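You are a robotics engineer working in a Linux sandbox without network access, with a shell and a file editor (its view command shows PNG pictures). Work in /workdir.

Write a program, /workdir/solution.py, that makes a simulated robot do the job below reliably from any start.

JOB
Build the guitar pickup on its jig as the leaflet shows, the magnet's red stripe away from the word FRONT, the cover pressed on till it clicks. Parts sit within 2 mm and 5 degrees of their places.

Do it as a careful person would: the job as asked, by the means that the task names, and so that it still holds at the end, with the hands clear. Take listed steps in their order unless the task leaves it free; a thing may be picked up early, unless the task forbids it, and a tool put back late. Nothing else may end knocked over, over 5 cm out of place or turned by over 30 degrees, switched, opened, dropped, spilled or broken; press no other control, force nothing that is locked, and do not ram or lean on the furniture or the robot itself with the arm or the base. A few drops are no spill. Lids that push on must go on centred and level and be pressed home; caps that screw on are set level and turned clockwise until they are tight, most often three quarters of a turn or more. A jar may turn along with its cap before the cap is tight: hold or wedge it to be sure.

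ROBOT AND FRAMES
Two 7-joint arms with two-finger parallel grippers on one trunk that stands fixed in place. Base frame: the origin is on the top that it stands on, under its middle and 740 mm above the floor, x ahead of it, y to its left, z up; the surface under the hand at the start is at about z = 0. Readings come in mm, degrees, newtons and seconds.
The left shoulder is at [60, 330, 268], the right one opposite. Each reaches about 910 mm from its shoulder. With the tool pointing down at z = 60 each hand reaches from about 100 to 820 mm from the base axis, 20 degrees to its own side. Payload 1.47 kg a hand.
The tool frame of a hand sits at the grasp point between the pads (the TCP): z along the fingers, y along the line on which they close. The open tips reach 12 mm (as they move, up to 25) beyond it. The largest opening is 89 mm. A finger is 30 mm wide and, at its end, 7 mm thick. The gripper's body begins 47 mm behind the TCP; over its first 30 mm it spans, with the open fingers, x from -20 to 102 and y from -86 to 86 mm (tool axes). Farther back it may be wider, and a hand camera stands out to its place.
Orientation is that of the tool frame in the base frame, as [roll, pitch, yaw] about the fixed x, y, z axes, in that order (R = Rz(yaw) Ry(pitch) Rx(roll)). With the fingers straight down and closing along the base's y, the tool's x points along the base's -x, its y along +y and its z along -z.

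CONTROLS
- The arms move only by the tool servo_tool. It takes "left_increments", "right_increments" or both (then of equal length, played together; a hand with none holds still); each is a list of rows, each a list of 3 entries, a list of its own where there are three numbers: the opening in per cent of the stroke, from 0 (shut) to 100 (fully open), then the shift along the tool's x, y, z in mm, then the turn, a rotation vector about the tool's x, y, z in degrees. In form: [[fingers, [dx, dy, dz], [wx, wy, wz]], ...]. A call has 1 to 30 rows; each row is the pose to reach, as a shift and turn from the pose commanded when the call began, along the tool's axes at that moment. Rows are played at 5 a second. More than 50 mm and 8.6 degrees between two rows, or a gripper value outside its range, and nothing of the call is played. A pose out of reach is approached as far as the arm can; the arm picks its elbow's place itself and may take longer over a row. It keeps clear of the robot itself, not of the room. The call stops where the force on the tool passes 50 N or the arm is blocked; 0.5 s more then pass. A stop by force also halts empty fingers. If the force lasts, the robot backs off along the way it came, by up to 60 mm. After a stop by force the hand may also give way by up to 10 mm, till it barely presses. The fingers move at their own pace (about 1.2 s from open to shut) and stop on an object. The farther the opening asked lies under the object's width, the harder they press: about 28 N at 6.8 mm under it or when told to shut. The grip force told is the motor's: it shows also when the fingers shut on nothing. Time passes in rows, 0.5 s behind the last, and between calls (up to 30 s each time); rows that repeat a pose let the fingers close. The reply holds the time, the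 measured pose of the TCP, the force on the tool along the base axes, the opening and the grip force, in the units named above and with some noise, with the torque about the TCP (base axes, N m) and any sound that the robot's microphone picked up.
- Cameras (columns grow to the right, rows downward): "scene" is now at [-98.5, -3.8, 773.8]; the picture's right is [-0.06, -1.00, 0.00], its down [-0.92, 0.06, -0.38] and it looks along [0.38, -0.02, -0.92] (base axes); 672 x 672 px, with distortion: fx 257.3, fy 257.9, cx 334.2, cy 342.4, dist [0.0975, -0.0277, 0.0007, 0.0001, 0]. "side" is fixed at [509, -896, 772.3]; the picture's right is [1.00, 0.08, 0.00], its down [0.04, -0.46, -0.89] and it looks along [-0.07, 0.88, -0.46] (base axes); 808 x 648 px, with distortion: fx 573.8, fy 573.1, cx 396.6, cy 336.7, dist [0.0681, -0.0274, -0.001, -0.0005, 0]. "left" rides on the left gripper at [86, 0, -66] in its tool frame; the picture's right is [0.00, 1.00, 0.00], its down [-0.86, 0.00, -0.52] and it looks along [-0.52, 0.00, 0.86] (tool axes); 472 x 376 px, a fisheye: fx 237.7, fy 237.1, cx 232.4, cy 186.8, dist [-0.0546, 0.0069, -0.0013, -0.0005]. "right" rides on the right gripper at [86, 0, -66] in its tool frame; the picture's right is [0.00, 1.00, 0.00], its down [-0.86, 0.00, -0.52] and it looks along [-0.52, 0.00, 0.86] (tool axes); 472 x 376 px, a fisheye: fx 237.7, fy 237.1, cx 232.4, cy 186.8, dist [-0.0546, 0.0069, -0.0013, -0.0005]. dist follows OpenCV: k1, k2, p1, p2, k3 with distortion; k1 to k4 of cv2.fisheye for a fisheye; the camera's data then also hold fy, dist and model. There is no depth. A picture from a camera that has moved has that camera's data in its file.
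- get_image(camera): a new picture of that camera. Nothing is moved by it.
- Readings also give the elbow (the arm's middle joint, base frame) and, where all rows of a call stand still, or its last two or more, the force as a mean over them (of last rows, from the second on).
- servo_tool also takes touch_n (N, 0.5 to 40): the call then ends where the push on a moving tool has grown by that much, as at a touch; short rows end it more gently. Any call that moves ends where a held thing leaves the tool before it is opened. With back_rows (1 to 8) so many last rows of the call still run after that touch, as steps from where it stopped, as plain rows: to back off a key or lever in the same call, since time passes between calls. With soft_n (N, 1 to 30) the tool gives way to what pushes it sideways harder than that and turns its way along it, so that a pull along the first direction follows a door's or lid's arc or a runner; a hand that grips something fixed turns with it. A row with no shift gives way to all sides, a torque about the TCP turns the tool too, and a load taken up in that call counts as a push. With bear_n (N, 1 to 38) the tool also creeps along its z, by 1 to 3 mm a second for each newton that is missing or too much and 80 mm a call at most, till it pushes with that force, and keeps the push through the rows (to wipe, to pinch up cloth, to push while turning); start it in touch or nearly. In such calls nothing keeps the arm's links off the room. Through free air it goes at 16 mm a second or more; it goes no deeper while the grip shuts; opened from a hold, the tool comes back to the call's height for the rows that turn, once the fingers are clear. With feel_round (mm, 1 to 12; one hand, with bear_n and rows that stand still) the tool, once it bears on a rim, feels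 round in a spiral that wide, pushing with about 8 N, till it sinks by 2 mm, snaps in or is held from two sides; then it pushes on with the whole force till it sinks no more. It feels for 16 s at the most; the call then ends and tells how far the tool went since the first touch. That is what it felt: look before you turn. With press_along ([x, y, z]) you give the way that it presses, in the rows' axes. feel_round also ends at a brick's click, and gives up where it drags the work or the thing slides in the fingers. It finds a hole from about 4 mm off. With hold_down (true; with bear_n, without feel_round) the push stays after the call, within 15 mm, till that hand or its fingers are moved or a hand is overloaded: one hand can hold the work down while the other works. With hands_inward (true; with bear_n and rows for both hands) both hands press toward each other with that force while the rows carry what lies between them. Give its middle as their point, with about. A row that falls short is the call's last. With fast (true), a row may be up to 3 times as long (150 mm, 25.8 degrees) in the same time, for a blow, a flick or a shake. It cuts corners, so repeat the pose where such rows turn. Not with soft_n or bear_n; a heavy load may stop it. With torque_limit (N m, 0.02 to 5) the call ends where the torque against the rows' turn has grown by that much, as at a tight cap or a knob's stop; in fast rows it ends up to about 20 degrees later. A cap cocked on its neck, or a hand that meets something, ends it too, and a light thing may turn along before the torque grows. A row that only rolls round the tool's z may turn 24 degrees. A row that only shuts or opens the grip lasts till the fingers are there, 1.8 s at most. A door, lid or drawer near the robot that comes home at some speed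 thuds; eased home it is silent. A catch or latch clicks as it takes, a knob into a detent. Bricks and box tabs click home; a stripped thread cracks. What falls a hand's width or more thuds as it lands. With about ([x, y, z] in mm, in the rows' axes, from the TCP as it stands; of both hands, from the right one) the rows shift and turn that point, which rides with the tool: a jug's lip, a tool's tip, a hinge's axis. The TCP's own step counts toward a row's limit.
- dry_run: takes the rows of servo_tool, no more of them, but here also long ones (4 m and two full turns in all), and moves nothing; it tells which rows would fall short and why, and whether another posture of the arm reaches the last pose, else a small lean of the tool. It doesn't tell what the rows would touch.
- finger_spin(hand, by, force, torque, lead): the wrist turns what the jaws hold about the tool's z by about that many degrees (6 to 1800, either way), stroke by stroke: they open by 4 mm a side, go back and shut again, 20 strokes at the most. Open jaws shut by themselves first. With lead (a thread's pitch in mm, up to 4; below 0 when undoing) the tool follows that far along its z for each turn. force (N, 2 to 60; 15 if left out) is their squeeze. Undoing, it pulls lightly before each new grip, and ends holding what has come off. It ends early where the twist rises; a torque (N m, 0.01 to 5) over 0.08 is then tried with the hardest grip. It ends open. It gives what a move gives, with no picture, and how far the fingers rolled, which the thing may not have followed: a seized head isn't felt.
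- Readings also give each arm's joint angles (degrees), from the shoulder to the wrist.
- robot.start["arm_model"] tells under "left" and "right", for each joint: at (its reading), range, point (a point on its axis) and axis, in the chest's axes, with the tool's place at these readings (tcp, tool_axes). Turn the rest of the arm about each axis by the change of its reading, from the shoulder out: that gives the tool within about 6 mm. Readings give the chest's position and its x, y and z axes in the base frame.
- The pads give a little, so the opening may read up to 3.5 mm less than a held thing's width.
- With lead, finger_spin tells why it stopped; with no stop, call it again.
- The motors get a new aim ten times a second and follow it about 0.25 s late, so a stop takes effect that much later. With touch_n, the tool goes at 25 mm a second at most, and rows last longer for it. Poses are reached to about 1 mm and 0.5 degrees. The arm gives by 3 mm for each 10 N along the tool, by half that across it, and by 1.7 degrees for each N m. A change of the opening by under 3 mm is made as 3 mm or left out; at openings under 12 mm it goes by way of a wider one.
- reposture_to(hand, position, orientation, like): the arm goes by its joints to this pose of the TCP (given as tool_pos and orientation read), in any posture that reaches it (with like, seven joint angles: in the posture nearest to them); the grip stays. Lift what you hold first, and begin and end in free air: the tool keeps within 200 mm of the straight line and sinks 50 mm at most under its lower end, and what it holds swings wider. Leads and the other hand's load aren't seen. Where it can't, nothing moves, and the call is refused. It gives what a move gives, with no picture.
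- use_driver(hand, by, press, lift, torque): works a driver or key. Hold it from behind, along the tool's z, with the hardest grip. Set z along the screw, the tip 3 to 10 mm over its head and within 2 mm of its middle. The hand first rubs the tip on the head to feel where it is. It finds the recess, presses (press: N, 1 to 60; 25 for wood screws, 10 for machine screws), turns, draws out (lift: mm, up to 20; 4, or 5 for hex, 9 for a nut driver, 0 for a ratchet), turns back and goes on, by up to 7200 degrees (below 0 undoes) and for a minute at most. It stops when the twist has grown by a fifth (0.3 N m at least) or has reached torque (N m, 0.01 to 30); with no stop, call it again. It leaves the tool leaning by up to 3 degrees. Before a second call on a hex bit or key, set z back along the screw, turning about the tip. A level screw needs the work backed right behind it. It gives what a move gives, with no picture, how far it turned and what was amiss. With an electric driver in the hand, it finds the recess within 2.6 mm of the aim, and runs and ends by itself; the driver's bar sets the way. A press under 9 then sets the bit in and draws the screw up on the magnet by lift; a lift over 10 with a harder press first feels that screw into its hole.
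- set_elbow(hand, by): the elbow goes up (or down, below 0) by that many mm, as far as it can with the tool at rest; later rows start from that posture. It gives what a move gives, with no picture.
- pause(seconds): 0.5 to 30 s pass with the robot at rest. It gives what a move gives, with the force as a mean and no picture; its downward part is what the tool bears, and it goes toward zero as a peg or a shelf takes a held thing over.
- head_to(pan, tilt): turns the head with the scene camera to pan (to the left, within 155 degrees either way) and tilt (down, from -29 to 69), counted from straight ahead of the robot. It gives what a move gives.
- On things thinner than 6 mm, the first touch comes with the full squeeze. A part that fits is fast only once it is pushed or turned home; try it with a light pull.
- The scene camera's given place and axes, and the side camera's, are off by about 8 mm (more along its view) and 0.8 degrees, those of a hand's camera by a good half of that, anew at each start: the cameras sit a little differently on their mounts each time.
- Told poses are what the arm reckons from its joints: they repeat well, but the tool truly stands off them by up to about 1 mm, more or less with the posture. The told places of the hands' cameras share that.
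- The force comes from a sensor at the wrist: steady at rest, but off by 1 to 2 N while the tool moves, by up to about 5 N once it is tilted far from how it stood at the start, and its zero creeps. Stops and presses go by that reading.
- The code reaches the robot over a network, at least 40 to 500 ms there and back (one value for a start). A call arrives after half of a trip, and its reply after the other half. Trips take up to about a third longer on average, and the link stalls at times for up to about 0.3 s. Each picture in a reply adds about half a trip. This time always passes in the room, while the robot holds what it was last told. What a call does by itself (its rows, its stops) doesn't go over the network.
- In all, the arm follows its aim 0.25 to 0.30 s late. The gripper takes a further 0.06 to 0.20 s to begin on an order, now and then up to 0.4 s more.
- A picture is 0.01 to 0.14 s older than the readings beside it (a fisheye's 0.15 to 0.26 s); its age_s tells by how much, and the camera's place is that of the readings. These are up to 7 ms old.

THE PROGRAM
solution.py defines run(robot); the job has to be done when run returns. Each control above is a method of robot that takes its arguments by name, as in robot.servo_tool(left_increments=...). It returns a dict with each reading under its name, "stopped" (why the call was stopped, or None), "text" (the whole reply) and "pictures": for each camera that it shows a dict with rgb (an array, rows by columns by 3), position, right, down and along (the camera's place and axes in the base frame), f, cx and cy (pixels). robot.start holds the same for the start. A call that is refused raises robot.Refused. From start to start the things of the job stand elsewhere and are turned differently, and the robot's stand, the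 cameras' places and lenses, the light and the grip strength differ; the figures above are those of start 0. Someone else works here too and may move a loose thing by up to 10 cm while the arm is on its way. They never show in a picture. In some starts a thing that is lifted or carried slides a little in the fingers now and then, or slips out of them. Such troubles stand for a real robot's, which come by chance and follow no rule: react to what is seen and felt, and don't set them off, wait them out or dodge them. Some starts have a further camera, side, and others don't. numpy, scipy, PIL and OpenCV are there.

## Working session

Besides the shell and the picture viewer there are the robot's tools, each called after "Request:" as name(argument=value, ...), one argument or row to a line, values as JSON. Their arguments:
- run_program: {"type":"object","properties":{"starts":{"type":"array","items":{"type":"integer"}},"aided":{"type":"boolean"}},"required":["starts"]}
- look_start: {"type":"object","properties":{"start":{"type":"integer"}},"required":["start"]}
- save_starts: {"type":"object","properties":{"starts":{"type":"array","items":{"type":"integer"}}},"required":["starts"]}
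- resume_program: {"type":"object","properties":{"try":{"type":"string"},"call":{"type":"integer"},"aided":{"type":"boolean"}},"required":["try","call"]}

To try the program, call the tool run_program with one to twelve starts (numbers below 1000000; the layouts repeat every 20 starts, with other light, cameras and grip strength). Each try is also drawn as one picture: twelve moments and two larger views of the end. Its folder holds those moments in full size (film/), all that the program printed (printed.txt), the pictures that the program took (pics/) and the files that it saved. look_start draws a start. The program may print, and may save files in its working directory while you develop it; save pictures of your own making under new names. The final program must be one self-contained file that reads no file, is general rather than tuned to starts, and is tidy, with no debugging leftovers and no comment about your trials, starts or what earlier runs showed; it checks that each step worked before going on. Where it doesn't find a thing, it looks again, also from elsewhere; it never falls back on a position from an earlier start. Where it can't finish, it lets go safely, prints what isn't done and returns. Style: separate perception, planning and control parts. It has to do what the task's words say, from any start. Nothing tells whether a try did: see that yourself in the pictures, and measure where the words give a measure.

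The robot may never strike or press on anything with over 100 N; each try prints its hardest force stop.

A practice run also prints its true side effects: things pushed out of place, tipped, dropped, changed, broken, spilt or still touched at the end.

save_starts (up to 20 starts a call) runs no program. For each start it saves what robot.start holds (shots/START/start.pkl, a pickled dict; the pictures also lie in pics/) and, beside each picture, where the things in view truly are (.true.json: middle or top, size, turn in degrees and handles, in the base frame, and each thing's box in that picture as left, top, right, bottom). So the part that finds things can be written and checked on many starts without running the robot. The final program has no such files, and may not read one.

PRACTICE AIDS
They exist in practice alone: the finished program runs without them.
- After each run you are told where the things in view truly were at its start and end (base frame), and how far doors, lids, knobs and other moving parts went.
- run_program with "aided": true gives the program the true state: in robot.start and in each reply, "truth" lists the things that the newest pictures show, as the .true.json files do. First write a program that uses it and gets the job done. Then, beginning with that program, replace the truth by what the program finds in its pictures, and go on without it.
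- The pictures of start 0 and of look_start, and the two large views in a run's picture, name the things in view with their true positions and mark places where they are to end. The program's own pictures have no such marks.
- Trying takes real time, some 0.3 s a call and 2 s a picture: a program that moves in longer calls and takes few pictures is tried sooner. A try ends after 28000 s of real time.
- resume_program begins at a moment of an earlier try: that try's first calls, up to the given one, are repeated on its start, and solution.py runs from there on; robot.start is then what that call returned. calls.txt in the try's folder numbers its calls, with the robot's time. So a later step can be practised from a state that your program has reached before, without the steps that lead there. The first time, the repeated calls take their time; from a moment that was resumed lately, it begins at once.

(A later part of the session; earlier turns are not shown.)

Request:
run_program(
  starts=[320,321,322,323,324,325,326,327,328,329],
  aided=false,
)

```text
start 320: the program ran to its end; ended at 543 s after 383 calls; force stops 0; side effects: none; picture: runs/051_start320/film.png
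truly, at the start (base frame, mm): pickup baseplate middle [106.0, 44.0, 16.0], turned -9.0 degrees; bar magnet middle [290.0, 180.0, 20.0], turned 90.0 degrees; black coil bobbin middle [393.0, -1.0, 6.0], turned -63.0 degrees; cream coil bobbin middle [122.0, -39.0, 10.0], turned 69.0 degrees; pickup cover middle [259.0, -136.0, 19.0], turned 103.0 degrees; guitar pickup leaflet middle [544.0, -56.0, 133.0], turned -87.0 degrees; pickup jig middle [245.0, 40.0, 22.0], turned -90.0 degrees; pickup work board middle [245.0, 40.0, 9.0], turned -90.0 degrees; yellow pedal lead middle [264.0, -423.0, 4.0]
truly, at the end (base frame, mm): pickup baseplate middle [245.0, 40.0, 38.0], turned -90.0 degrees; bar magnet middle [245.0, 40.0, 39.0], turned -90.0 degrees; black coil bobbin middle [237.0, 40.0, 47.0], turned 90.0 degrees; cream coil bobbin middle [253.0, 40.0, 47.0], turned -89.0 degrees; pickup cover middle [245.0, 40.0, 45.0], turned 91.0 degrees; yellow pedal lead middle [264.0, -423.0, 4.0]; blue pedal lead middle [264.0, 503.0, 4.0]; green pedal lead middle [264.0, -507.0, 4.0]; yellow patch plug middle [155.0, -402.0, 7.0], turned -90.0 degrees; yellow patch plug middle [155.0, -444.0, 7.0], turned -90.0 degrees; blue patch plug middle [155.0, 482.0, 7.0], turned -90.0 degrees; green patch plug middle [155.0, -486.0, 7.0], turned -90.0 degrees; blue patch plug middle [155.0, 524.0, 7.0], turned -90.0 degrees; green patch plug middle [155.0, -528.0, 7.0], turned -90.0 degrees; red pedal lead middle [264.0, 587.0, 4.0]; red patch plug middle [155.0, 566.0, 7.0], turned -90.0 degrees
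truly, parts that move: drum pad set volume knob turns from 0 (shut) to 270 (open) degrees: 0 at the start, 0 to 0 on the way, 0 at the end
The pickup is built, and its cover has clicked.

start 321: the program ran to its end; ended at 432 s after 297 calls; force stops 0; side effects: none; picture: runs/051_start321/film.png
truly, at the start (base frame, mm): pickup baseplate middle [192.0, 174.0, 16.0], turned 98.0 degrees; bar magnet middle [340.0, 130.0, 20.0], turned 90.0 degrees; black coil bobbin middle [403.0, -154.0, 15.0], turned -109.0 degrees; cream coil bobbin middle [200.0, -123.0, 15.0], turned 101.0 degrees; pickup cover middle [311.0, -155.0, 19.0], turned 93.0 degrees; guitar pickup leaflet middle [581.0, 59.0, 133.0], turned -85.0 degrees; pickup jig middle [295.0, -10.0, 22.0], turned -90.0 degrees; pickup work board middle [295.0, -10.0, 9.0], turned -90.0 degrees; yellow pedal lead middle [314.0, -473.0, 4.0]; yellow patch plug middle [205.0, -452.0, 7.0], turned -90.0 degrees
truly, at the end (base frame, mm): pickup baseplate middle [295.0, -10.0, 38.0], turned 90.0 degrees; bar magnet middle [294.0, -10.0, 39.0], turned -90.0 degrees; black coil bobbin middle [287.0, -11.0, 47.0], turned -89.0 degrees; cream coil bobbin middle [303.0, -11.0, 47.0], turned -91.0 degrees; pickup cover middle [295.0, -10.0, 45.0], turned 90.0 degrees; blue pedal lead middle [314.0, 453.0, 4.0]; yellow pedal lead middle [314.0, -473.0, 4.0]; blue patch plug middle [205.0, 432.0, 7.0], turned -90.0 degrees; yellow patch plug middle [205.0, -452.0, 7.0], turned -90.0 degrees; blue patch plug middle [205.0, 474.0, 7.0], turned -90.0 degrees; yellow patch plug middle [205.0, -494.0, 7.0], turned -90.0 degrees; red pedal lead middle [314.0, 537.0, 4.0]; red patch plug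 middle [205.0, 516.0, 7.0], turned -90.0 degrees; green pedal lead middle [314.0, -557.0, 4.0]; green patch plug middle [205.0, -536.0, 7.0], turned -90.0 degrees; red patch plug middle [205.0, 558.0, 7.0], turned -90.0 degrees
The pickup is built, and its cover has clicked.

start 322: the program ran to its end; ended at 1052 s after 624 calls; force stops 0; side effects: none; picture: runs/051_start322/film.png
truly, at the start (base frame, mm): pickup baseplate middle [113.0, 228.0, 11.0], turned -84.0 degrees; bar magnet middle [290.0, 180.0, 20.0], turned 90.0 degrees; black coil bobbin middle [404.0, 150.0, 6.0], turned 42.0 degrees; cream coil bobbin middle [156.0, -131.0, 15.0], turned 21.0 degrees; pickup cover middle [243.0, -132.0, 19.0], turned -56.0 degrees; guitar pickup leaflet middle [548.0, 63.0, 133.0], turned -89.0 degrees; pickup jig middle [245.0, 40.0, 22.0], turned -90.0 degrees; pickup work board middle [245.0, 40.0, 9.0], turned -90.0 degrees; blue pedal lead middle [264.0, 503.0, 4.0]; blue patch plug middle [155.0, 482.0, 7.0], turned -90.0 degrees; red pedal lead middle [264.0, 587.0, 4.0]; blue patch plug middle [155.0, 524.0, 7.0], turned -90.0 degrees; red patch plug middle [155.0, 566.0, 7.0], turned -90.0 degrees
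truly, at the end (base frame, mm): pickup baseplate middle [245.0, 40.0, 38.0], turned -90.0 degrees; bar magnet middle [245.0, 41.0, 39.0], turned -90.0 degrees; black coil bobbin middle [237.0, 40.0, 47.0], turned 90.0 degrees; cream coil bobbin middle [253.0, 40.0, 47.0], turned 90.0 degrees; pickup cover middle [245.0, 40.0, 45.0], turned -90.0 degrees; yellow pedal lead middle [264.0, -423.0, 4.0]; blue pedal lead middle [264.0, 503.0, 4.0]; green pedal lead middle [264.0, -507.0, 4.0]; yellow patch plug middle [155.0, -402.0, 7.0], turned -90.0 degrees; yellow patch plug middle [155.0, -444.0, 7.0], turned -90.0 degrees; blue patch plug middle [155.0, 482.0, 7.0], turned -90.0 degrees; green patch plug middle [155.0, -486.0, 7.0], turned -90.0 degrees; blue patch plug middle [155.0, 524.0, 7.0], turned -90.0 degrees; green patch plug middle [155.0, -528.0, 7.0], turned -90.0 degrees; red pedal lead middle [264.0, 587.0, 4.0]; red patch plug middle [155.0, 566.0, 7.0], turned -90.0 degrees
Trying again: the left hand did not get through (stopped in row 9 (left hand): the held thing left the tool; the commanded pose is now the measured one).
Trying again: the magnet has been moved.
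The pickup is built, and its cover has clicked.

start 323: the program ran to its end; ended at 462 s after 315 calls; force stops 0; side effects: none; picture: runs/051_start323/film.png
truly, at the start (base frame, mm): pickup baseplate middle [189.0, 96.0, 16.0], turned -2.0 degrees; bar magnet middle [340.0, 230.0, 20.0], turned 90.0 degrees; black coil bobbin middle [378.0, 230.0, 15.0], turned 110.0 degrees; cream coil bobbin middle [259.0, -127.0, 12.0], turned 23.0 degrees; pickup cover middle [297.0, -28.0, 19.0], turned 45.0 degrees; guitar pickup leaflet middle [576.0, 51.0, 133.0], turned -81.0 degrees; pickup jig middle [295.0, 90.0, 22.0], turned -90.0 degrees; pickup work board middle [295.0, 90.0, 9.0], turned -90.0 degrees; drum pad set volume knob middle [811.0, -170.0, 84.0], turned to 0.0 degrees (shut 0.0, open 270.0)
truly, at the end (base frame, mm): pickup baseplate middle [295.0, 89.0, 38.0], turned -90.0 degrees; bar magnet middle [295.0, 89.0, 39.0], turned -90.0 degrees; black coil bobbin middle [287.0, 89.0, 47.0], turned 90.0 degrees; cream coil bobbin middle [303.0, 89.0, 47.0], turned 90.0 degrees; pickup cover middle [295.0, 89.0, 45.0], turned -91.0 degrees; green pedal lead middle [314.0, -457.0, 4.0]; yellow pedal lead middle [314.0, -373.0, 4.0]; green patch plug middle [205.0, -436.0, 7.0], turned -90.0 degrees; yellow patch plug middle [205.0, -394.0, 7.0], turned -90.0 degrees; green patch plug middle [205.0, -478.0, 7.0], turned -90.0 degrees; yellow patch plug middle [205.0, -352.0, 7.0], turned -90.0 degrees; blue patch plug middle [205.0, 532.0, 7.0], turned -90.0 degrees; blue pedal lead middle [314.0, 553.0, 4.0]; blue patch plug middle [205.0, 574.0, 7.0], turned -90.0 degrees; red patch plug middle [205.0, 616.0, 7.0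], turned -90.0 degrees; red patch plug middle [205.0, 658.0, 7.0], turned -90.0 degrees
truly, parts that move: drum pad set volume knob turns from 0 (shut) to 270 (open) degrees: 0 at the start, 0 to 0 on the way, 0 at the end
The pickup is built, and its cover has clicked.

start 324: the program ran to its end; ended at 519 s after 363 calls; force stops 0; side effects: none; picture: runs/051_start324/film.png
truly, at the start (base frame, mm): pickup baseplate middle [206.0, 66.0, 20.0], turned -121.0 degrees; bar magnet middle [340.0, 130.0, 20.0], turned 90.0 degrees; black coil bobbin middle [456.0, -22.0, 6.0], turned 4.0 degrees; cream coil bobbin middle [208.0, -78.0, 15.0], turned -134.0 degrees; pickup cover middle [293.0, -150.0, 19.0], turned -90.0 degrees; pickup jig middle [295.0, -10.0, 22.0], turned -90.0 degrees; guitar pickup leaflet middle [610.0, -11.0, 133.0], turned -92.0 degrees; pickup work board middle [295.0, -10.0, 9.0], turned -90.0 degrees; yellow pedal lead middle [314.0, -473.0, 4.0]; yellow patch plug middle [205.0, -452.0, 7.0], turned -90.0 degrees; yellow patch plug middle [205.0, -494.0, 7.0], turned -90.0 degrees; green pedal lead middle [314.0, -557.0, 4.0]
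truly, at the end (base frame, mm): pickup baseplate middle [295.0, -11.0, 38.0], turned -90.0 degrees; bar magnet middle [295.0, -11.0, 39.0], turned -89.0 degrees; black coil bobbin middle [287.0, -11.0, 47.0], turned 90.0 degrees; cream coil bobbin middle [303.0, -11.0, 47.0], turned -90.0 degrees; pickup cover middle [295.0, -11.0, 45.0], turned -89.0 degrees; blue pedal lead middle [314.0, 453.0, 4.0]; yellow pedal lead middle [314.0, -473.0, 4.0]; blue patch plug middle [205.0, 432.0, 7.0], turned -90.0 degrees; yellow patch plug middle [205.0, -452.0, 7.0], turned -90.0 degrees; blue patch plug middle [205.0, 474.0, 7.0], turned -90.0 degrees; yellow patch plug middle [205.0, -494.0, 7.0], turned -90.0 degrees; red pedal lead middle [314.0, 537.0, 4.0]; green patch plug middle [205.0, -536.0, 7.0], turned -90.0 degrees; green pedal lead middle [314.0, -557.0, 4.0]; red patch plug middle [205.0, 558.0, 7.0], turned -90.0 degrees; green patch plug middle [205.0, -578.0, 7.0], turned -90.0 degrees
Trying again: the left hand did not get through (stopped in row 17 (left hand): the held thing left the tool; the commanded pose is now the measured one).
The pickup is built, and its cover has clicked.

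start 325: the program ran to its end; ended at 501 s after 314 calls; force stops 0; side effects: none; picture: runs/051_start325/film.png
truly, at the start (base frame, mm): pickup baseplate middle [232.0, 161.0, 20.0], turned -127.0 degrees; bar magnet middle [340.0, 130.0, 20.0], turned 90.0 degrees; black coil bobbin middle [433.0, -100.0, 6.0], turned -63.0 degrees; cream coil bobbin middle [158.0, 103.0, 6.0], turned -64.0 degrees; pickup cover middle [312.0, -210.0, 19.0], turned 146.0 degrees; pickup jig middle [295.0, -10.0, 22.0], turned -90.0 degrees; guitar pickup leaflet middle [592.0, -19.0, 133.0], turned -94.0 degrees; pickup work board middle [295.0, -10.0, 9.0], turned -90.0 degrees; blue pedal lead middle [314.0, 453.0, 4.0]; blue patch plug middle [205.0, 432.0, 7.0], turned -90.0 degrees
truly, at the end (base frame, mm): pickup baseplate middle [295.0, -10.0, 38.0], turned -90.0 degrees; bar magnet middle [295.0, -11.0, 39.0], turned -90.0 degrees; black coil bobbin middle [287.0, -10.0, 47.0], turned 90.0 degrees; cream coil bobbin middle [303.0, -10.0, 47.0], turned 90.0 degrees; pickup cover middle [295.0, -10.0, 45.0], turned 91.0 degrees; blue pedal lead middle [314.0, 453.0, 4.0]; yellow pedal lead middle [314.0, -473.0, 4.0]; blue patch plug middle [205.0, 432.0, 7.0], turned -90.0 degrees; yellow patch plug middle [205.0, -452.0, 7.0], turned -90.0 degrees; blue patch plug middle [205.0, 474.0, 7.0], turned -90.0 degrees; yellow patch plug middle [205.0, -494.0, 7.0], turned -90.0 degrees; red pedal lead middle [314.0, 537.0, 4.0]; red patch plug middle [205.0, 516.0, 7.0], turned -90.0 degrees; green patch plug middle [205.0, -536.0, 7.0], turned -90.0 degrees; green pedal lead middle [314.0, -557.0, 4.0]; red patch plug middle [205.0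, 558.0, 7.0], turned -90.0 degrees
The pickup is built, and its cover has clicked.

start 326: the program ran to its end; ended at 523 s after 331 calls; force stops 0; side effects: none; picture: runs/051_start326/film.png
truly, at the start (base frame, mm): pickup baseplate middle [257.0, 217.0, 20.0], turned 145.0 degrees; bar magnet middle [340.0, 180.0, 20.0], turned 90.0 degrees; black coil bobbin middle [445.0, 166.0, 6.0], turned 53.0 degrees; cream coil bobbin middle [170.0, -75.0, 11.0], turned -147.0 degrees; pickup cover middle [281.0, -130.0, 19.0], turned -29.0 degrees; guitar pickup leaflet middle [607.0, -14.0, 133.0], turned -88.0 degrees; pickup jig middle [295.0, 40.0, 22.0], turned -90.0 degrees; pickup work board middle [295.0, 40.0, 9.0], turned -90.0 degrees
truly, at the end (base frame, mm): pickup baseplate middle [295.0, 40.0, 38.0], turned -90.0 degrees; bar magnet middle [295.0, 40.0, 39.0], turned -90.0 degrees; black coil bobbin middle [287.0, 40.0, 47.0], turned -90.0 degrees; cream coil bobbin middle [303.0, 40.0, 47.0], turned -90.0 degrees; pickup cover middle [295.0, 40.0, 45.0], turned -90.0 degrees; yellow pedal lead middle [314.0, -423.0, 4.0]; yellow patch plug middle [205.0, -402.0, 7.0], turned -90.0 degrees; yellow patch plug middle [205.0, -444.0, 7.0], turned -90.0 degrees; green pedal lead middle [314.0, -507.0, 4.0]; blue pedal lead middle [314.0, 503.0, 4.0]; green patch plug middle [205.0, -486.0, 7.0], turned -90.0 degrees; blue patch plug middle [205.0, 482.0, 7.0], turned -90.0 degrees; green patch plug middle [205.0, -528.0, 7.0], turned -90.0 degrees; blue patch plug middle [205.0, 524.0, 7.0], turned -90.0 degrees; red patch plug middle [205.0, 566.0, 7.0], turned -90.0 degrees; red pedal lead middle [314.0, 587.0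, 4.0]
The pickup is built, and its cover has clicked.

start 327: the program ran to its end; ended at 441 s after 315 calls; force stops 0; side effects: none; picture: runs/051_start327/film.png
truly, at the start (base frame, mm): pickup baseplate middle [209.0, 136.0, 20.0], turned 104.0 degrees; bar magnet middle [340.0, 130.0, 20.0], turned 90.0 degrees; black coil bobbin middle [387.0, -185.0, 15.0], turned -89.0 degrees; cream coil bobbin middle [189.0, -51.0, 15.0], turned -92.0 degrees; pickup cover middle [293.0, -150.0, 19.0], turned -90.0 degrees; guitar pickup leaflet middle [563.0, -102.0, 133.0], turned -100.0 degrees; pickup jig middle [295.0, -10.0, 22.0], turned -90.0 degrees; pickup work board middle [295.0, -10.0, 9.0], turned -90.0 degrees; yellow pedal lead middle [314.0, -473.0, 4.0]; yellow patch plug middle [205.0, -452.0, 7.0], turned -90.0 degrees; yellow patch plug middle [205.0, -494.0, 7.0], turned -90.0 degrees; green pedal lead middle [314.0, -557.0, 4.0]
truly, at the end (base frame, mm): pickup baseplate middle [295.0, -10.0, 38.0], turned 90.0 degrees; bar magnet middle [295.0, -10.0, 39.0], turned -90.0 degrees; black coil bobbin middle [287.0, -10.0, 47.0], turned -90.0 degrees; cream coil bobbin middle [302.0, -10.0, 47.0], turned -90.0 degrees; pickup cover middle [295.0, -10.0, 45.0], turned -90.0 degrees; blue pedal lead middle [314.0, 453.0, 4.0]; yellow pedal lead middle [314.0, -473.0, 4.0]; blue patch plug middle [205.0, 432.0, 7.0], turned -90.0 degrees; yellow patch plug middle [205.0, -452.0, 7.0], turned -90.0 degrees; blue patch plug middle [205.0, 474.0, 7.0], turned -90.0 degrees; yellow patch plug middle [205.0, -494.0, 7.0], turned -90.0 degrees; red pedal lead middle [314.0, 537.0, 4.0]; red patch plug middle [205.0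, 516.0, 7.0], turned -90.0 degrees; green patch plug middle [205.0, -536.0, 7.0], turned -90.0 degrees; green pedal lead middle [314.0, -557.0, 4.0]; red patch plug middle [205.0, 558.0, 7.0], turned -90.0 degrees
The pickup is built, and its cover has clicked.

start 328: the program ran to its end; ended at 484 s after 324 calls; force stops 0; side effects: none; picture: runs/051_start328/film.png
truly, at the start (base frame, mm): pickup baseplate middle [181.0, -17.0, 16.0], turned -3.0 degrees; bar magnet middle [340.0, 130.0, 20.0], turned 90.0 degrees; black coil bobbin middle [445.0, 88.0, 6.0], turned -130.0 degrees; cream coil bobbin middle [166.0, -97.0, 7.0], turned 81.0 degrees; pickup cover middle [293.0, -150.0, 19.0], turned -90.0 degrees; pickup jig middle [295.0, -10.0, 22.0], turned -90.0 degrees; pickup work board middle [295.0, -10.0, 9.0], turned -90.0 degrees; guitar pickup leaflet middle [608.0, 5.0, 133.0], turned -89.0 degrees
truly, at the end (base frame, mm): pickup baseplate middle [295.0, -10.0, 38.0], turned -90.0 degrees; bar magnet middle [295.0, -10.0, 39.0], turned -90.0 degrees; black coil bobbin middle [287.0, -10.0, 47.0], turned -90.0 degrees; cream coil bobbin middle [303.0, -10.0, 47.0], turned 90.0 degrees; pickup cover middle [295.0, -10.0, 45.0], turned -89.0 degrees; blue pedal lead middle [314.0, 453.0, 4.0]; yellow pedal lead middle [314.0, -473.0, 4.0]; blue patch plug middle [205.0, 432.0, 7.0], turned -90.0 degrees; yellow patch plug middle [205.0, -452.0, 7.0], turned -90.0 degrees; blue patch plug middle [205.0, 474.0, 7.0], turned -90.0 degrees; yellow patch plug middle [205.0, -494.0, 7.0], turned -90.0 degrees; red pedal lead middle [314.0, 537.0, 4.0]; red patch plug middle [205.0, 516.0, 7.0], turned -90.0 degrees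; green patch plug middle [205.0, -536.0, 7.0], turned -90.0 degrees; green pedal lead middle [314.0, -557.0, 4.0]; red patch plug middle [205.0, 558.0, 7.0], turned -90.0 degrees
The pickup is built, and its cover has clicked.

start 329: the program ran to its end; ended at 561 s after 331 calls; force stops 0; side effects: none; picture: runs/051_start329/film.png
truly, at the start (base frame, mm): pickup baseplate middle [156.0, 56.0, 16.0], turned -129.0 degrees; bar magnet middle [340.0, 230.0, 20.0], turned 90.0 degrees; black coil bobbin middle [438.0, 0.0, 6.0], turned -96.0 degrees; cream coil bobbin middle [313.0, -136.0, 6.0], turned 24.0 degrees; pickup cover middle [283.0, -37.0, 19.0], turned 16.0 degrees; pickup jig middle [295.0, 90.0, 22.0], turned -90.0 degrees; guitar pickup leaflet middle [586.0, 68.0, 133.0], turned -93.0 degrees; pickup work board middle [295.0, 90.0, 9.0], turned -90.0 degrees; yellow pedal lead middle [314.0, -373.0, 4.0]; yellow patch plug middle [205.0, -352.0, 7.0], turned -90.0 degrees
truly, at the end (base frame, mm): pickup baseplate middle [295.0, 90.0, 38.0], turned 90.0 degrees; bar magnet middle [295.0, 89.0, 39.0], turned -90.0 degrees; black coil bobbin middle [287.0, 90.0, 47.0], turned 90.0 degrees; cream coil bobbin middle [303.0, 89.0, 47.0], turned -90.0 degrees; pickup cover middle [295.0, 90.0, 45.0], turned -90.0 degrees; green pedal lead middle [314.0, -457.0, 4.0]; yellow pedal lead middle [314.0, -373.0, 4.0]; green patch plug middle [205.0, -436.0, 7.0], turned -90.0 degrees; yellow patch plug middle [205.0, -394.0, 7.0], turned -90.0 degrees; green patch plug middle [205.0, -478.0, 7.0], turned -90.0 degrees; yellow patch plug middle [205.0, -352.0, 7.0], turned -90.0 degrees; blue patch plug middle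 [205.0, 532.0, 7.0], turned -90.0 degrees; blue pedal lead middle [314.0, 553.0, 4.0]; blue patch plug middle [205.0, 574.0, 7.0], turned -90.0 degrees; red patch plug middle [205.0, 616.0, 7.0], turned -90.0 degrees; red pedal lead middle [314.0, 637.0, 4.0]
truly, parts that move: drum pad set volume knob turns from 0 (shut) to 270 (open) degrees: 0 at the start, 0 to 0 on the way, 0 at the end
The pickup is built, and its cover has clicked.
```

View /workdir/runs/051_start322/film.png

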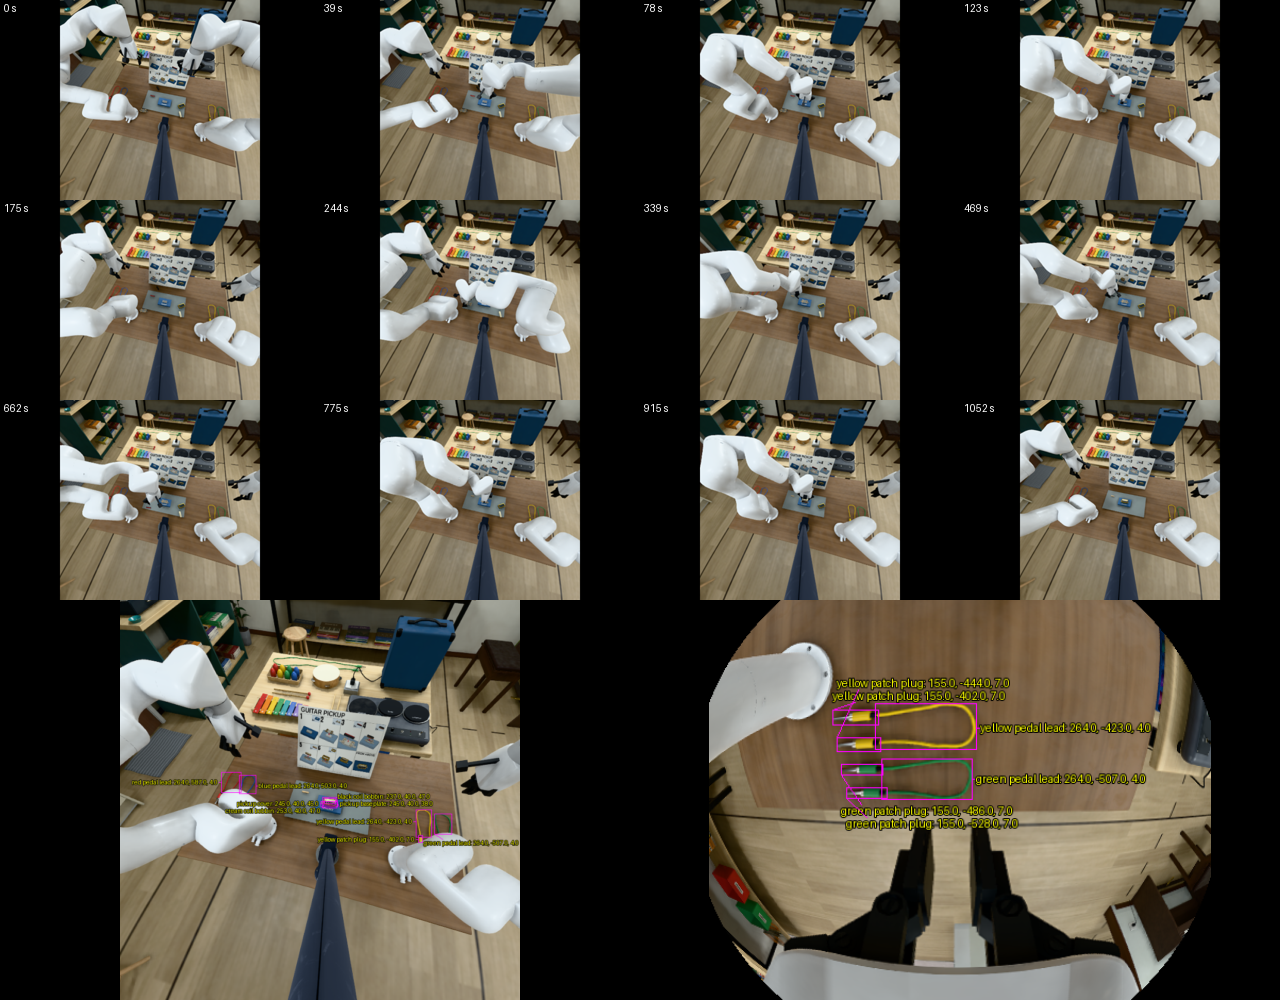

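```bash
cd /workdir/runs/051_start322 && ls && ls film && grep -n -i -E "left the tool|thud|click|snap" calls.txt | head -20; head -5 calls.txt
```

```text
calls.txt
film
film.png
pics
printed.txt
solution.py
00_0s.png
01_39s.png
02_78s.png
03_123s.png
04_175s.png
05_244s.png
06_339s.png
07_469s.png
08_662s.png
09_775s.png
10_915s.png
11_1052s.png
1 3.4 s servo_tool
2 6.9 s servo_tool
3 10.1 s servo_tool
4 13.2 s servo_tool
5 13.6 s get_image
```

Request:
run_program(
  starts=[330,331,332,333,334,335,336,337,338,339],
  aided=false,
)

```text
start 330: the program ran to its end; ended at 521 s after 368 calls; force stops 0; side effects: none; picture: runs/052_start330/film.png
truly, at the start (base frame, mm): pickup baseplate middle [174.0, 37.0, 16.0], turned -24.0 degrees; bar magnet middle [340.0, 130.0, 20.0], turned 90.0 degrees; black coil bobbin middle [436.0, -181.0, 6.0], turned 171.0 degrees; cream coil bobbin middle [180.0, -44.0, 12.0], turned -115.0 degrees; pickup cover middle [302.0, -196.0, 19.0], turned -76.0 degrees; guitar pickup leaflet middle [579.0, -15.0, 133.0], turned -91.0 degrees; pickup jig middle [295.0, -10.0, 22.0], turned -90.0 degrees; pickup work board middle [295.0, -10.0, 9.0], turned -90.0 degrees; yellow pedal lead middle [314.0, -473.0, 4.0]; yellow patch plug middle [205.0, -452.0, 7.0], turned -90.0 degrees; yellow patch plug middle [205.0, -494.0, 7.0], turned -90.0 degrees; green pedal lead middle [314.0, -557.0, 4.0]; green patch plug middle [205.0, -536.0, 7.0], turned -90.0 degrees
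truly, at the end (base frame, mm): pickup baseplate middle [295.0, -10.0, 38.0], turned -90.0 degrees; bar magnet middle [295.0, -10.0, 39.0], turned -90.0 degrees; black coil bobbin middle [287.0, -10.0, 47.0], turned -90.0 degrees; cream coil bobbin middle [303.0, -10.0, 47.0], turned 90.0 degrees; pickup cover middle [295.0, -10.0, 45.0], turned -91.0 degrees; blue pedal lead middle [314.0, 453.0, 4.0]; yellow pedal lead middle [314.0, -473.0, 4.0]; blue patch plug middle [205.0, 432.0, 7.0], turned -90.0 degrees; yellow patch plug middle [205.0, -452.0, 7.0], turned -90.0 degrees; blue patch plug middle [205.0, 474.0, 7.0], turned -90.0 degrees; yellow patch plug middle [205.0, -494.0, 7.0], turned -90.0 degrees; red pedal lead middle [314.0, 537.0, 4.0]; red patch plug middle [205.0, 516.0, 7.0], turned -90.0 degrees; green patch plug middle [205.0, -536.0, 7.0], turned -90.0 degrees; green pedal lead middle [314.0, -557.0, 4.0]; red patch plug middle [205.0, 558.0, 7.0], turned -90.0 degrees
truly, parts that move: drum pad set volume knob turns from 0 (shut) to 270 (open) degrees: 0 at the start, 0 to 0 on the way, 0 at the end; drum pad set power switch turns from 0 (shut) to 36 (open) degrees: -0 at the start, -0 to -0 on the way, -0 at the end
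The pickup is built, and its cover has clicked.

start 331: the program ran to its end; ended at 639 s after 446 calls; force stops 0; side effects: none; picture: runs/052_start331/film.png
truly, at the start (base frame, mm): pickup baseplate middle [188.0, 73.0, 16.0], turned -127.0 degrees; bar magnet middle [340.0, 130.0, 20.0], turned 90.0 degrees; black coil bobbin middle [451.0, 34.0, 6.0], turned -158.0 degrees; cream coil bobbin middle [157.0, 215.0, 6.0], turned -89.0 degrees; pickup cover middle [293.0, -150.0, 19.0], turned -90.0 degrees; pickup jig middle [295.0, -10.0, 22.0], turned -90.0 degrees; guitar pickup leaflet middle [596.0, 22.0, 133.0], turned -91.0 degrees; blue pedal lead middle [314.0, 453.0, 4.0]; pickup work board middle [295.0, -10.0, 9.0], turned -90.0 degrees; blue patch plug middle [205.0, 432.0, 7.0], turned -90.0 degrees; red pedal lead middle [314.0, 537.0, 4.0]; blue patch plug middle [205.0, 474.0, 7.0], turned -90.0 degrees; red patch plug middle [205.0, 516.0, 7.0], turned -90.0 degrees; red patch plug middle [205.0, 558.0, 7.0], turned -90.0 degrees
truly, at the end (base frame, mm): pickup baseplate middle [295.0, -10.0, 38.0], turned -90.0 degrees; bar magnet middle [295.0, -10.0, 39.0], turned -90.0 degrees; black coil bobbin middle [287.0, -10.0, 47.0], turned 90.0 degrees; cream coil bobbin middle [303.0, -10.0, 47.0], turned -90.0 degrees; pickup cover middle [295.0, -10.0, 45.0], turned -90.0 degrees; blue pedal lead middle [314.0, 453.0, 4.0]; yellow pedal lead middle [314.0, -473.0, 4.0]; yellow patch plug middle [205.0, -452.0, 7.0], turned -90.0 degrees; blue patch plug middle [205.0, 432.0, 7.0], turned -90.0 degrees; blue patch plug middle [205.0, 474.0, 7.0], turned -90.0 degrees; yellow patch plug middle [205.0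, -494.0, 7.0], turned -90.0 degrees; red pedal lead middle [314.0, 537.0, 4.0]; red patch plug middle [205.0, 516.0, 7.0], turned -90.0 degrees; green patch plug middle [205.0, -536.0, 7.0], turned -90.0 degrees; green pedal lead middle [314.0, -557.0, 4.0]; red patch plug middle [205.0, 558.0, 7.0], turned -90.0 degrees
Trying again: the left hand did not get through (stopped in row 6 (left hand): the held thing left the tool; the commanded pose is now the measured one).
Trying again: the black bobbin did not come up.
The pickup is built, and its cover has clicked.

start 332: the program ran to its end; ended at 672 s after 416 calls; force stops 0; side effects: none; picture: runs/052_start332/film.png
truly, at the start (base frame, mm): pickup baseplate middle [111.0, -11.0, 11.0], turned -91.0 degrees; bar magnet middle [290.0, 180.0, 20.0], turned 90.0 degrees; black coil bobbin middle [383.0, -37.0, 6.0], turned -67.0 degrees; cream coil bobbin middle [118.0, -150.0, 6.0], turned -110.0 degrees; pickup cover middle [248.0, -112.0, 19.0], turned -43.0 degrees; guitar pickup leaflet middle [525.0, 130.0, 133.0], turned -92.0 degrees; pickup jig middle [245.0, 40.0, 22.0], turned -90.0 degrees; pickup work board middle [245.0, 40.0, 9.0], turned -90.0 degrees; drum pad set volume knob middle [761.0, -220.0, 84.0], turned to 0.0 degrees (shut 0.0, open 270.0); yellow pedal lead middle [264.0, -423.0, 4.0]
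truly, at the end (base frame, mm): pickup baseplate middle [245.0, 40.0, 38.0], turned 90.0 degrees; bar magnet middle [245.0, 40.0, 39.0], turned -90.0 degrees; black coil bobbin middle [237.0, 40.0, 47.0], turned 90.0 degrees; cream coil bobbin middle [253.0, 40.0, 47.0], turned 90.0 degrees; pickup cover middle [245.0, 40.0, 45.0], turned 89.0 degrees; yellow pedal lead middle [264.0, -423.0, 4.0]; blue pedal lead middle [264.0, 503.0, 4.0]; green pedal lead middle [264.0, -507.0, 4.0]; yellow patch plug middle [155.0, -402.0, 7.0], turned -90.0 degrees; yellow patch plug middle [155.0, -444.0, 7.0], turned -90.0 degrees; green patch plug middle [155.0, -486.0, 7.0], turned -90.0 degrees; green patch plug middle [155.0, -528.0, 7.0], turned -90.0 degrees; red pedal lead middle [264.0, 587.0, 4.0]; red patch plug middle [155.0, 566.0, 7.0], turned -90.0 degrees; red patch plug middle [155.0, 608.0, 7.0], turned -90.0 degrees; guitar pickup leaflet middle [525.0, 130.0, 133.0], turned -92.0 degrees
truly, parts that move: drum pad set volume knob turns from 0 (shut) to 270 (open) degrees: 0 at the start, 0 to 0 on the way, 0 at the end
The pickup is built, and its cover has clicked.

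start 333: the program ran to its end; ended at 547 s after 329 calls; force stops 0; side effects: none; picture: runs/052_start333/film.png
truly, at the start (base frame, mm): pickup baseplate middle [145.0, 38.0, 16.0], turned -38.0 degrees; bar magnet middle [290.0, 180.0, 20.0], turned 90.0 degrees; black coil bobbin middle [316.0, -150.0, 15.0], turned 84.0 degrees; cream coil bobbin middle [120.0, -72.0, 11.0], turned -41.0 degrees; pickup cover middle [252.0, -153.0, 19.0], turned -116.0 degrees; guitar pickup leaflet middle [516.0, 34.0, 133.0], turned -96.0 degrees; pickup jig middle [245.0, 40.0, 22.0], turned -90.0 degrees; drum pad set volume knob middle [761.0, -220.0, 84.0], turned to 0.0 degrees (shut 0.0, open 270.0); pickup work board middle [245.0, 40.0, 9.0], turned -90.0 degrees; yellow pedal lead middle [264.0, -423.0, 4.0]; yellow patch plug middle [155.0, -402.0, 7.0], turned -90.0 degrees; green pedal lead middle [264.0, -507.0, 4.0]
truly, at the end (base frame, mm): pickup baseplate middle [245.0, 39.0, 38.0], turned -90.0 degrees; bar magnet middle [245.0, 39.0, 39.0], turned -90.0 degrees; black coil bobbin middle [237.0, 39.0, 47.0], turned 90.0 degrees; cream coil bobbin middle [253.0, 39.0, 47.0], turned -90.0 degrees; pickup cover middle [245.0, 39.0, 45.0], turned -90.0 degrees; yellow pedal lead middle [264.0, -423.0, 4.0]; blue pedal lead middle [264.0, 503.0, 4.0]; green pedal lead middle [264.0, -507.0, 4.0]; yellow patch plug middle [155.0, -402.0, 7.0], turned -90.0 degrees; yellow patch plug middle [155.0, -444.0, 7.0], turned -90.0 degrees; blue patch plug middle [155.0, 482.0, 7.0], turned -90.0 degrees; green patch plug middle [155.0, -486.0, 7.0], turned -90.0 degrees; blue patch plug middle [155.0, 524.0, 7.0], turned -90.0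 degrees; green patch plug middle [155.0, -528.0, 7.0], turned -90.0 degrees; red pedal lead middle [264.0, 587.0, 4.0]; red patch plug middle [155.0, 566.0, 7.0], turned -90.0 degrees
truly, parts that move: drum pad set volume knob turns from 0 (shut) to 270 (open) degrees: 0 at the start, 0 to 0 on the way, 0 at the end
The pickup is built, and its cover has clicked.

start 334: the program ran to its end; ended at 735 s after 497 calls; force stops 0; side effects: none; picture: runs/052_start334/film.png
truly, at the start (base frame, mm): pickup baseplate middle [87.0, 71.0, 16.0], turned 22.0 degrees; bar magnet middle [240.0, 180.0, 20.0], turned 90.0 degrees; black coil bobbin middle [355.0, -38.0, 6.0], turned -110.0 degrees; cream coil bobbin middle [145.0, -133.0, 15.0], turned -107.0 degrees; pickup cover middle [193.0, -100.0, 19.0], turned -90.0 degrees; guitar pickup leaflet middle [493.0, -16.0, 133.0], turned -89.0 degrees; drum pad set volume knob middle [711.0, -220.0, 84.0], turned to 0.0 degrees (shut 0.0, open 270.0); pickup jig middle [195.0, 40.0, 22.0], turned -90.0 degrees; pickup work board middle [195.0, 40.0, 9.0], turned -90.0 degrees; yellow pedal lead middle [214.0, -423.0, 4.0]
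truly, at the end (base frame, mm): pickup baseplate middle [195.0, 40.0, 38.0], turned -90.0 degrees; bar magnet middle [195.0, 41.0, 39.0], turned -90.0 degrees; black coil bobbin middle [187.0, 40.0, 47.0], turned -90.0 degrees; cream coil bobbin middle [203.0, 40.0, 47.0], turned 90.0 degrees; pickup cover middle [195.0, 40.0, 45.0], turned -90.0 degrees; yellow pedal lead middle [214.0, -423.0, 4.0]; green pedal lead middle [214.0, -507.0, 4.0]; blue pedal lead middle [214.0, 503.0, 4.0]; yellow patch plug middle [105.0, -402.0, 7.0], turned -90.0 degrees; yellow patch plug middle [105.0, -444.0, 7.0], turned -90.0 degrees; red pedal lead middle [214.0, 587.0, 4.0]; blue patch plug middle [105.0, 482.0, 7.0], turned -90.0 degrees; green patch plug middle [105.0, -486.0, 7.0], turned -90.0 degrees; blue patch plug middle [105.0, 524.0, 7.0], turned -90.0 degrees; green patch plug middle [105.0, -528.0, 7.0], turned -90.0 degrees; red patch plug middle [105.0, 566.0, 7.0], turned -90.0 degrees
truly, parts that move: drum pad set volume knob turns from 0 (shut) to 270 (open) degrees: 0 at the start, 0 to 0 on the way, 0 at the end
Trying again: the baseplate did not come up.
Trying again: the magnet does not go in.
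The pickup is built, and its cover has clicked.

start 335: the program ran to its end; ended at 445 s after 300 calls; force stops 0; side effects: none; picture: runs/052_start335/film.png
truly, at the start (base frame, mm): pickup baseplate middle [161.0, 25.0, 16.0], turned -33.0 degrees; bar magnet middle [340.0, 130.0, 20.0], turned 90.0 degrees; black coil bobbin middle [456.0, -62.0, 6.0], turned -176.0 degrees; cream coil bobbin middle [209.0, -82.0, 15.0], turned 106.0 degrees; pickup cover middle [305.0, -188.0, 19.0], turned 26.0 degrees; guitar pickup leaflet middle [605.0, -37.0, 133.0], turned -92.0 degrees; pickup jig middle [295.0, -10.0, 22.0], turned -90.0 degrees; pickup work board middle [295.0, -10.0, 9.0], turned -90.0 degrees; yellow pedal lead middle [314.0, -473.0, 4.0]; drum pad set volume knob middle [811.0, -270.0, 84.0], turned to 0.0 degrees (shut 0.0, open 270.0); yellow patch plug middle [205.0, -452.0, 7.0], turned -90.0 degrees; yellow patch plug middle [205.0, -494.0, 7.0], turned -90.0 degrees; green pedal lead middle [314.0, -557.0, 4.0]
truly, at the end (base frame, mm): pickup baseplate middle [295.0, -10.0, 38.0], turned -90.0 degrees; bar magnet middle [295.0, -11.0, 39.0], turned -90.0 degrees; black coil bobbin middle [287.0, -10.0, 47.0], turned -90.0 degrees; cream coil bobbin middle [303.0, -10.0, 47.0], turned -90.0 degrees; pickup cover middle [295.0, -10.0, 45.0], turned -90.0 degrees; blue pedal lead middle [314.0, 453.0, 4.0]; yellow pedal lead middle [314.0, -473.0, 4.0]; blue patch plug middle [205.0, 432.0, 7.0], turned -90.0 degrees; yellow patch plug middle [205.0, -452.0, 7.0], turned -90.0 degrees; blue patch plug middle [205.0, 474.0, 7.0], turned -90.0 degrees; yellow patch plug middle [205.0, -494.0, 7.0],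 turned -90.0 degrees; red pedal lead middle [314.0, 537.0, 4.0]; red patch plug middle [205.0, 516.0, 7.0], turned -90.0 degrees; green patch plug middle [205.0, -536.0, 7.0], turned -90.0 degrees; green pedal lead middle [314.0, -557.0, 4.0]; red patch plug middle [205.0, 558.0, 7.0], turned -90.0 degrees
truly, parts that move: drum pad set volume knob turns from 0 (shut) to 270 (open) degrees: 0 at the start, 0 to 0 on the way, 0 at the end
The pickup is built, and its cover has clicked.

start 336: the program ran to its end; ended at 684 s after 451 calls; force stops 0; side effects: none; picture: runs/052_start336/film.png
truly, at the start (base frame, mm): pickup baseplate middle [161.0, 232.0, 11.0], turned 63.0 degrees; bar magnet middle [340.0, 180.0, 20.0], turned 90.0 degrees; black coil bobbin middle [454.0, -50.0, 6.0], turned -133.0 degrees; cream coil bobbin middle [157.0, -154.0, 6.0], turned 118.0 degrees; pickup cover middle [285.0, -153.0, 19.0], turned 6.0 degrees; pickup jig middle [295.0, 40.0, 22.0], turned -90.0 degrees; pickup work board middle [295.0, 40.0, 9.0], turned -90.0 degrees; guitar pickup leaflet middle [604.0, -11.0, 133.0], turned -91.0 degrees; yellow pedal lead middle [314.0, -423.0, 4.0]; yellow patch plug middle [205.0, -402.0, 7.0], turned -90.0 degrees; yellow patch plug middle [205.0, -444.0, 7.0], turned -90.0 degrees; green pedal lead middle [314.0, -507.0, 4.0]
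truly, at the end (base frame, mm): pickup baseplate middle [295.0, 40.0, 38.0], turned 90.0 degrees; bar magnet middle [295.0, 40.0, 39.0], turned -90.0 degrees; black coil bobbin middle [287.0, 39.0, 47.0], turned -90.0 degrees; cream coil bobbin middle [303.0, 40.0, 47.0], turned 90.0 degrees; pickup cover middle [295.0, 40.0, 45.0], turned 90.0 degrees; yellow pedal lead middle [314.0, -423.0, 4.0]; yellow patch plug middle [205.0, -402.0, 7.0], turned -90.0 degrees; yellow patch plug middle [205.0, -444.0, 7.0], turned -90.0 degrees; blue pedal lead middle [314.0, 503.0, 4.0]; green pedal lead middle [314.0, -507.0, 4.0]; blue patch plug middle [205.0, 482.0, 7.0], turned -90.0 degrees; green patch plug middle [205.0, -486.0, 7.0], turned -90.0 degrees; blue patch plug middle [205.0, 524.0, 7.0], turned -90.0 degrees; green patch plug middle [205.0, -528.0, 7.0], turned -90.0 degrees; red patch plug middle [205.0, 566.0, 7.0], turned -90.0 degrees; red pedal lead middle [314.0, 587.0, 4.0]
truly, parts that move: drum pad set volume knob turns from 0 (shut) to 270 (open) degrees: 0 at the start, 0 to 0 on the way, 0 at the end
Trying again: the magnet does not go in.
The pickup is built, and its cover has clicked.

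start 337: the program ran to its end; ended at 442 s after 313 calls; force stops 0; side effects: none; picture: runs/052_start337/film.png
truly, at the start (base frame, mm): pickup baseplate middle [270.0, 139.0, 20.0], turned 179.0 degrees; bar magnet middle [340.0, 180.0, 20.0], turned 90.0 degrees; black coil bobbin middle [421.0, -154.0, 11.0], turned 45.0 degrees; cream coil bobbin middle [200.0, 72.0, 15.0], turned -169.0 degrees; pickup cover middle [293.0, -100.0, 19.0], turned -90.0 degrees; guitar pickup leaflet middle [580.0, 98.0, 133.0], turned -89.0 degrees; pickup jig middle [295.0, 40.0, 22.0], turned -90.0 degrees; pickup work board middle [295.0, 40.0, 9.0], turned -90.0 degrees; blue pedal lead middle [314.0, 503.0, 4.0]; yellow pedal lead middle [314.0, -423.0, 4.0]; blue patch plug middle [205.0, 482.0, 7.0], turned -90.0 degrees; yellow patch plug middle [205.0, -402.0, 7.0], turned -90.0 degrees; drum pad set volume knob middle [811.0, -220.0, 84.0], turned to 0.0 degrees (shut 0.0, open 270.0); blue patch plug middle [205.0, 524.0, 7.0], turned -90.0 degrees
truly, at the end (base frame, mm): pickup baseplate middle [295.0, 40.0, 38.0], turned -90.0 degrees; bar magnet middle [295.0, 40.0, 39.0], turned -91.0 degrees; black coil bobbin middle [287.0, 40.0, 47.0], turned -90.0 degrees; cream coil bobbin middle [303.0, 40.0, 47.0], turned 90.0 degrees; pickup cover middle [295.0, 40.0, 45.0], turned -89.0 degrees; yellow pedal lead middle [314.0, -423.0, 4.0]; yellow patch plug middle [205.0, -402.0, 7.0], turned -90.0 degrees; yellow patch plug middle [205.0, -444.0, 7.0], turned -90.0 degrees; blue pedal lead middle [314.0, 503.0, 4.0]; green pedal lead middle [314.0, -507.0, 4.0]; blue patch plug middle [205.0, 482.0, 7.0], turned -90.0 degrees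; green patch plug middle [205.0, -486.0, 7.0], turned -90.0 degrees; blue patch plug middle [205.0, 524.0, 7.0], turned -90.0 degrees; green patch plug middle [205.0, -528.0, 7.0], turned -90.0 degrees; red patch plug middle [205.0, 566.0, 7.0], turned -90.0 degrees; red pedal lead middle [314.0, 587.0, 4.0]
truly, parts that move: drum pad set volume knob turns from 0 (shut) to 270 (open) degrees: 0 at the start, 0 to 0 on the way, 0 at the end
The pickup is built, and its cover has clicked.

start 338: the program ran to its end; ended at 554 s after 375 calls; force stops 0; side effects: none; picture: runs/052_start338/film.png
truly, at the start (base frame, mm): pickup baseplate middle [220.0, -69.0, 20.0], turned 174.0 degrees; bar magnet middle [340.0, 230.0, 20.0], turned 90.0 degrees; black coil bobbin middle [404.0, 213.0, 15.0], turned -1.0 degrees; cream coil bobbin middle [161.0, 219.0, 6.0], turned -98.0 degrees; pickup cover middle [317.0, -100.0, 19.0], turned 145.0 degrees; guitar pickup leaflet middle [593.0, 93.0, 133.0], turned -85.0 degrees; drum pad set volume knob middle [811.0, -170.0, 84.0], turned to 0.0 degrees (shut 0.0, open 270.0); pickup jig middle [295.0, 90.0, 22.0], turned -90.0 degrees; pickup work board middle [295.0, 90.0, 9.0], turned -90.0 degrees; drum pad set power switch middle [806.0, -320.0, 90.0], turned to -0.0 degrees (shut 0.0, open 36.0); blue pedal lead middle [314.0, 553.0, 4.0]; blue patch plug middle [205.0, 532.0, 7.0], turned -90.0 degrees; snare pad middle [950.0, 20.0, 85.0], slid to -0.0 (shut 0.0, open 3.0); drum pad set middle [930.0, -130.0, 48.0], turned -90.0 degrees; blue patch plug middle [205.0, 574.0, 7.0], turned -90.0 degrees
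truly, at the end (base frame, mm): pickup baseplate middle [295.0, 90.0, 38.0], turned -90.0 degrees; bar magnet middle [295.0, 89.0, 39.0], turned -90.0 degrees; black coil bobbin middle [287.0, 89.0, 47.0], turned -90.0 degrees; cream coil bobbin middle [303.0, 90.0, 47.0], turned -90.0 degrees; pickup cover middle [295.0, 90.0, 45.0], turned -89.0 degrees; green pedal lead middle [314.0, -457.0, 4.0]; yellow pedal lead middle [314.0, -373.0, 4.0]; green patch plug middle [205.0, -436.0, 7.0], turned -90.0 degrees; yellow patch plug middle [205.0, -394.0, 7.0], turned -90.0 degrees; green patch plug middle [205.0, -478.0, 7.0], turned -90.0 degrees; yellow patch plug middle [205.0, -352.0, 7.0], turned -90.0 degrees; blue patch plug middle [205.0, 532.0, 7.0], turned -90.0 degrees; blue pedal lead middle [314.0, 553.0, 4.0]; blue patch plug middle [205.0, 574.0, 7.0], turned -90.0 degrees; red patch plug middle [205.0, 616.0, 7.0], turned -90.0 degrees; red pedal lead middle [314.0, 637.0, 4.0]
truly, parts that move: drum pad set volume knob turns from 0 (shut) to 270 (open) degrees: 0 at the start, 0 to 0 on the way, 0 at the end; drum pad set power switch turns from 0 (shut) to 36 (open) degrees: -0 at the start, -0 to -0 on the way, -0 at the end; snare pad slides from 0 (shut) to 3 (open) mm: -0 at the start, -0 to -0 on the way, -0 at the end
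The pickup is built, and its cover has clicked.

start 339: the program ran to its end; ended at 439 s after 297 calls; force stops 0; side effects: none; picture: runs/052_start339/film.png
truly, at the start (base frame, mm): pickup baseplate middle [157.0, 96.0, 11.0], turned -85.0 degrees; bar magnet middle [340.0, 130.0, 20.0], turned 90.0 degrees; black coil bobbin middle [446.0, 56.0, 6.0], turned 145.0 degrees; cream coil bobbin middle [201.0, -10.0, 15.0], turned -123.0 degrees; pickup cover middle [293.0, -150.0, 19.0], turned -90.0 degrees; guitar pickup leaflet middle [600.0, 64.0, 133.0], turned -90.0 degrees; pickup jig middle [295.0, -10.0, 22.0], turned -90.0 degrees; pickup work board middle [295.0, -10.0, 9.0], turned -90.0 degrees; blue pedal lead middle [314.0, 453.0, 4.0]; blue patch plug middle [205.0, 432.0, 7.0], turned -90.0 degrees
truly, at the end (base frame, mm): pickup baseplate middle [295.0, -10.0, 38.0], turned -90.0 degrees; bar magnet middle [295.0, -10.0, 39.0], turned -90.0 degrees; black coil bobbin middle [288.0, -10.0, 47.0], turned 90.0 degrees; cream coil bobbin middle [303.0, -10.0, 47.0], turned -90.0 degrees; pickup cover middle [295.0, -10.0, 45.0], turned -90.0 degrees; blue pedal lead middle [314.0, 453.0, 4.0]; yellow pedal lead middle [314.0, -473.0, 4.0]; blue patch plug middle [205.0, 432.0, 7.0], turned -90.0 degrees; yellow patch plug middle [205.0, -452.0, 7.0], turned -90.0 degrees; blue patch plug middle [205.0, 474.0, 7.0], turned -90.0 degrees; yellow patch plug middle [205.0, -494.0, 7.0], turned -90.0 degrees; red pedal lead middle [314.0, 537.0, 4.0]; green patch plug middle [205.0, -536.0, 7.0], turned -90.0 degrees; green pedal lead middle [314.0, -557.0, 4.0]; green patch plug middle [205.0, -578.0, 7.0],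 turned -90.0 degrees
The pickup is built, and its cover has clicked.
```

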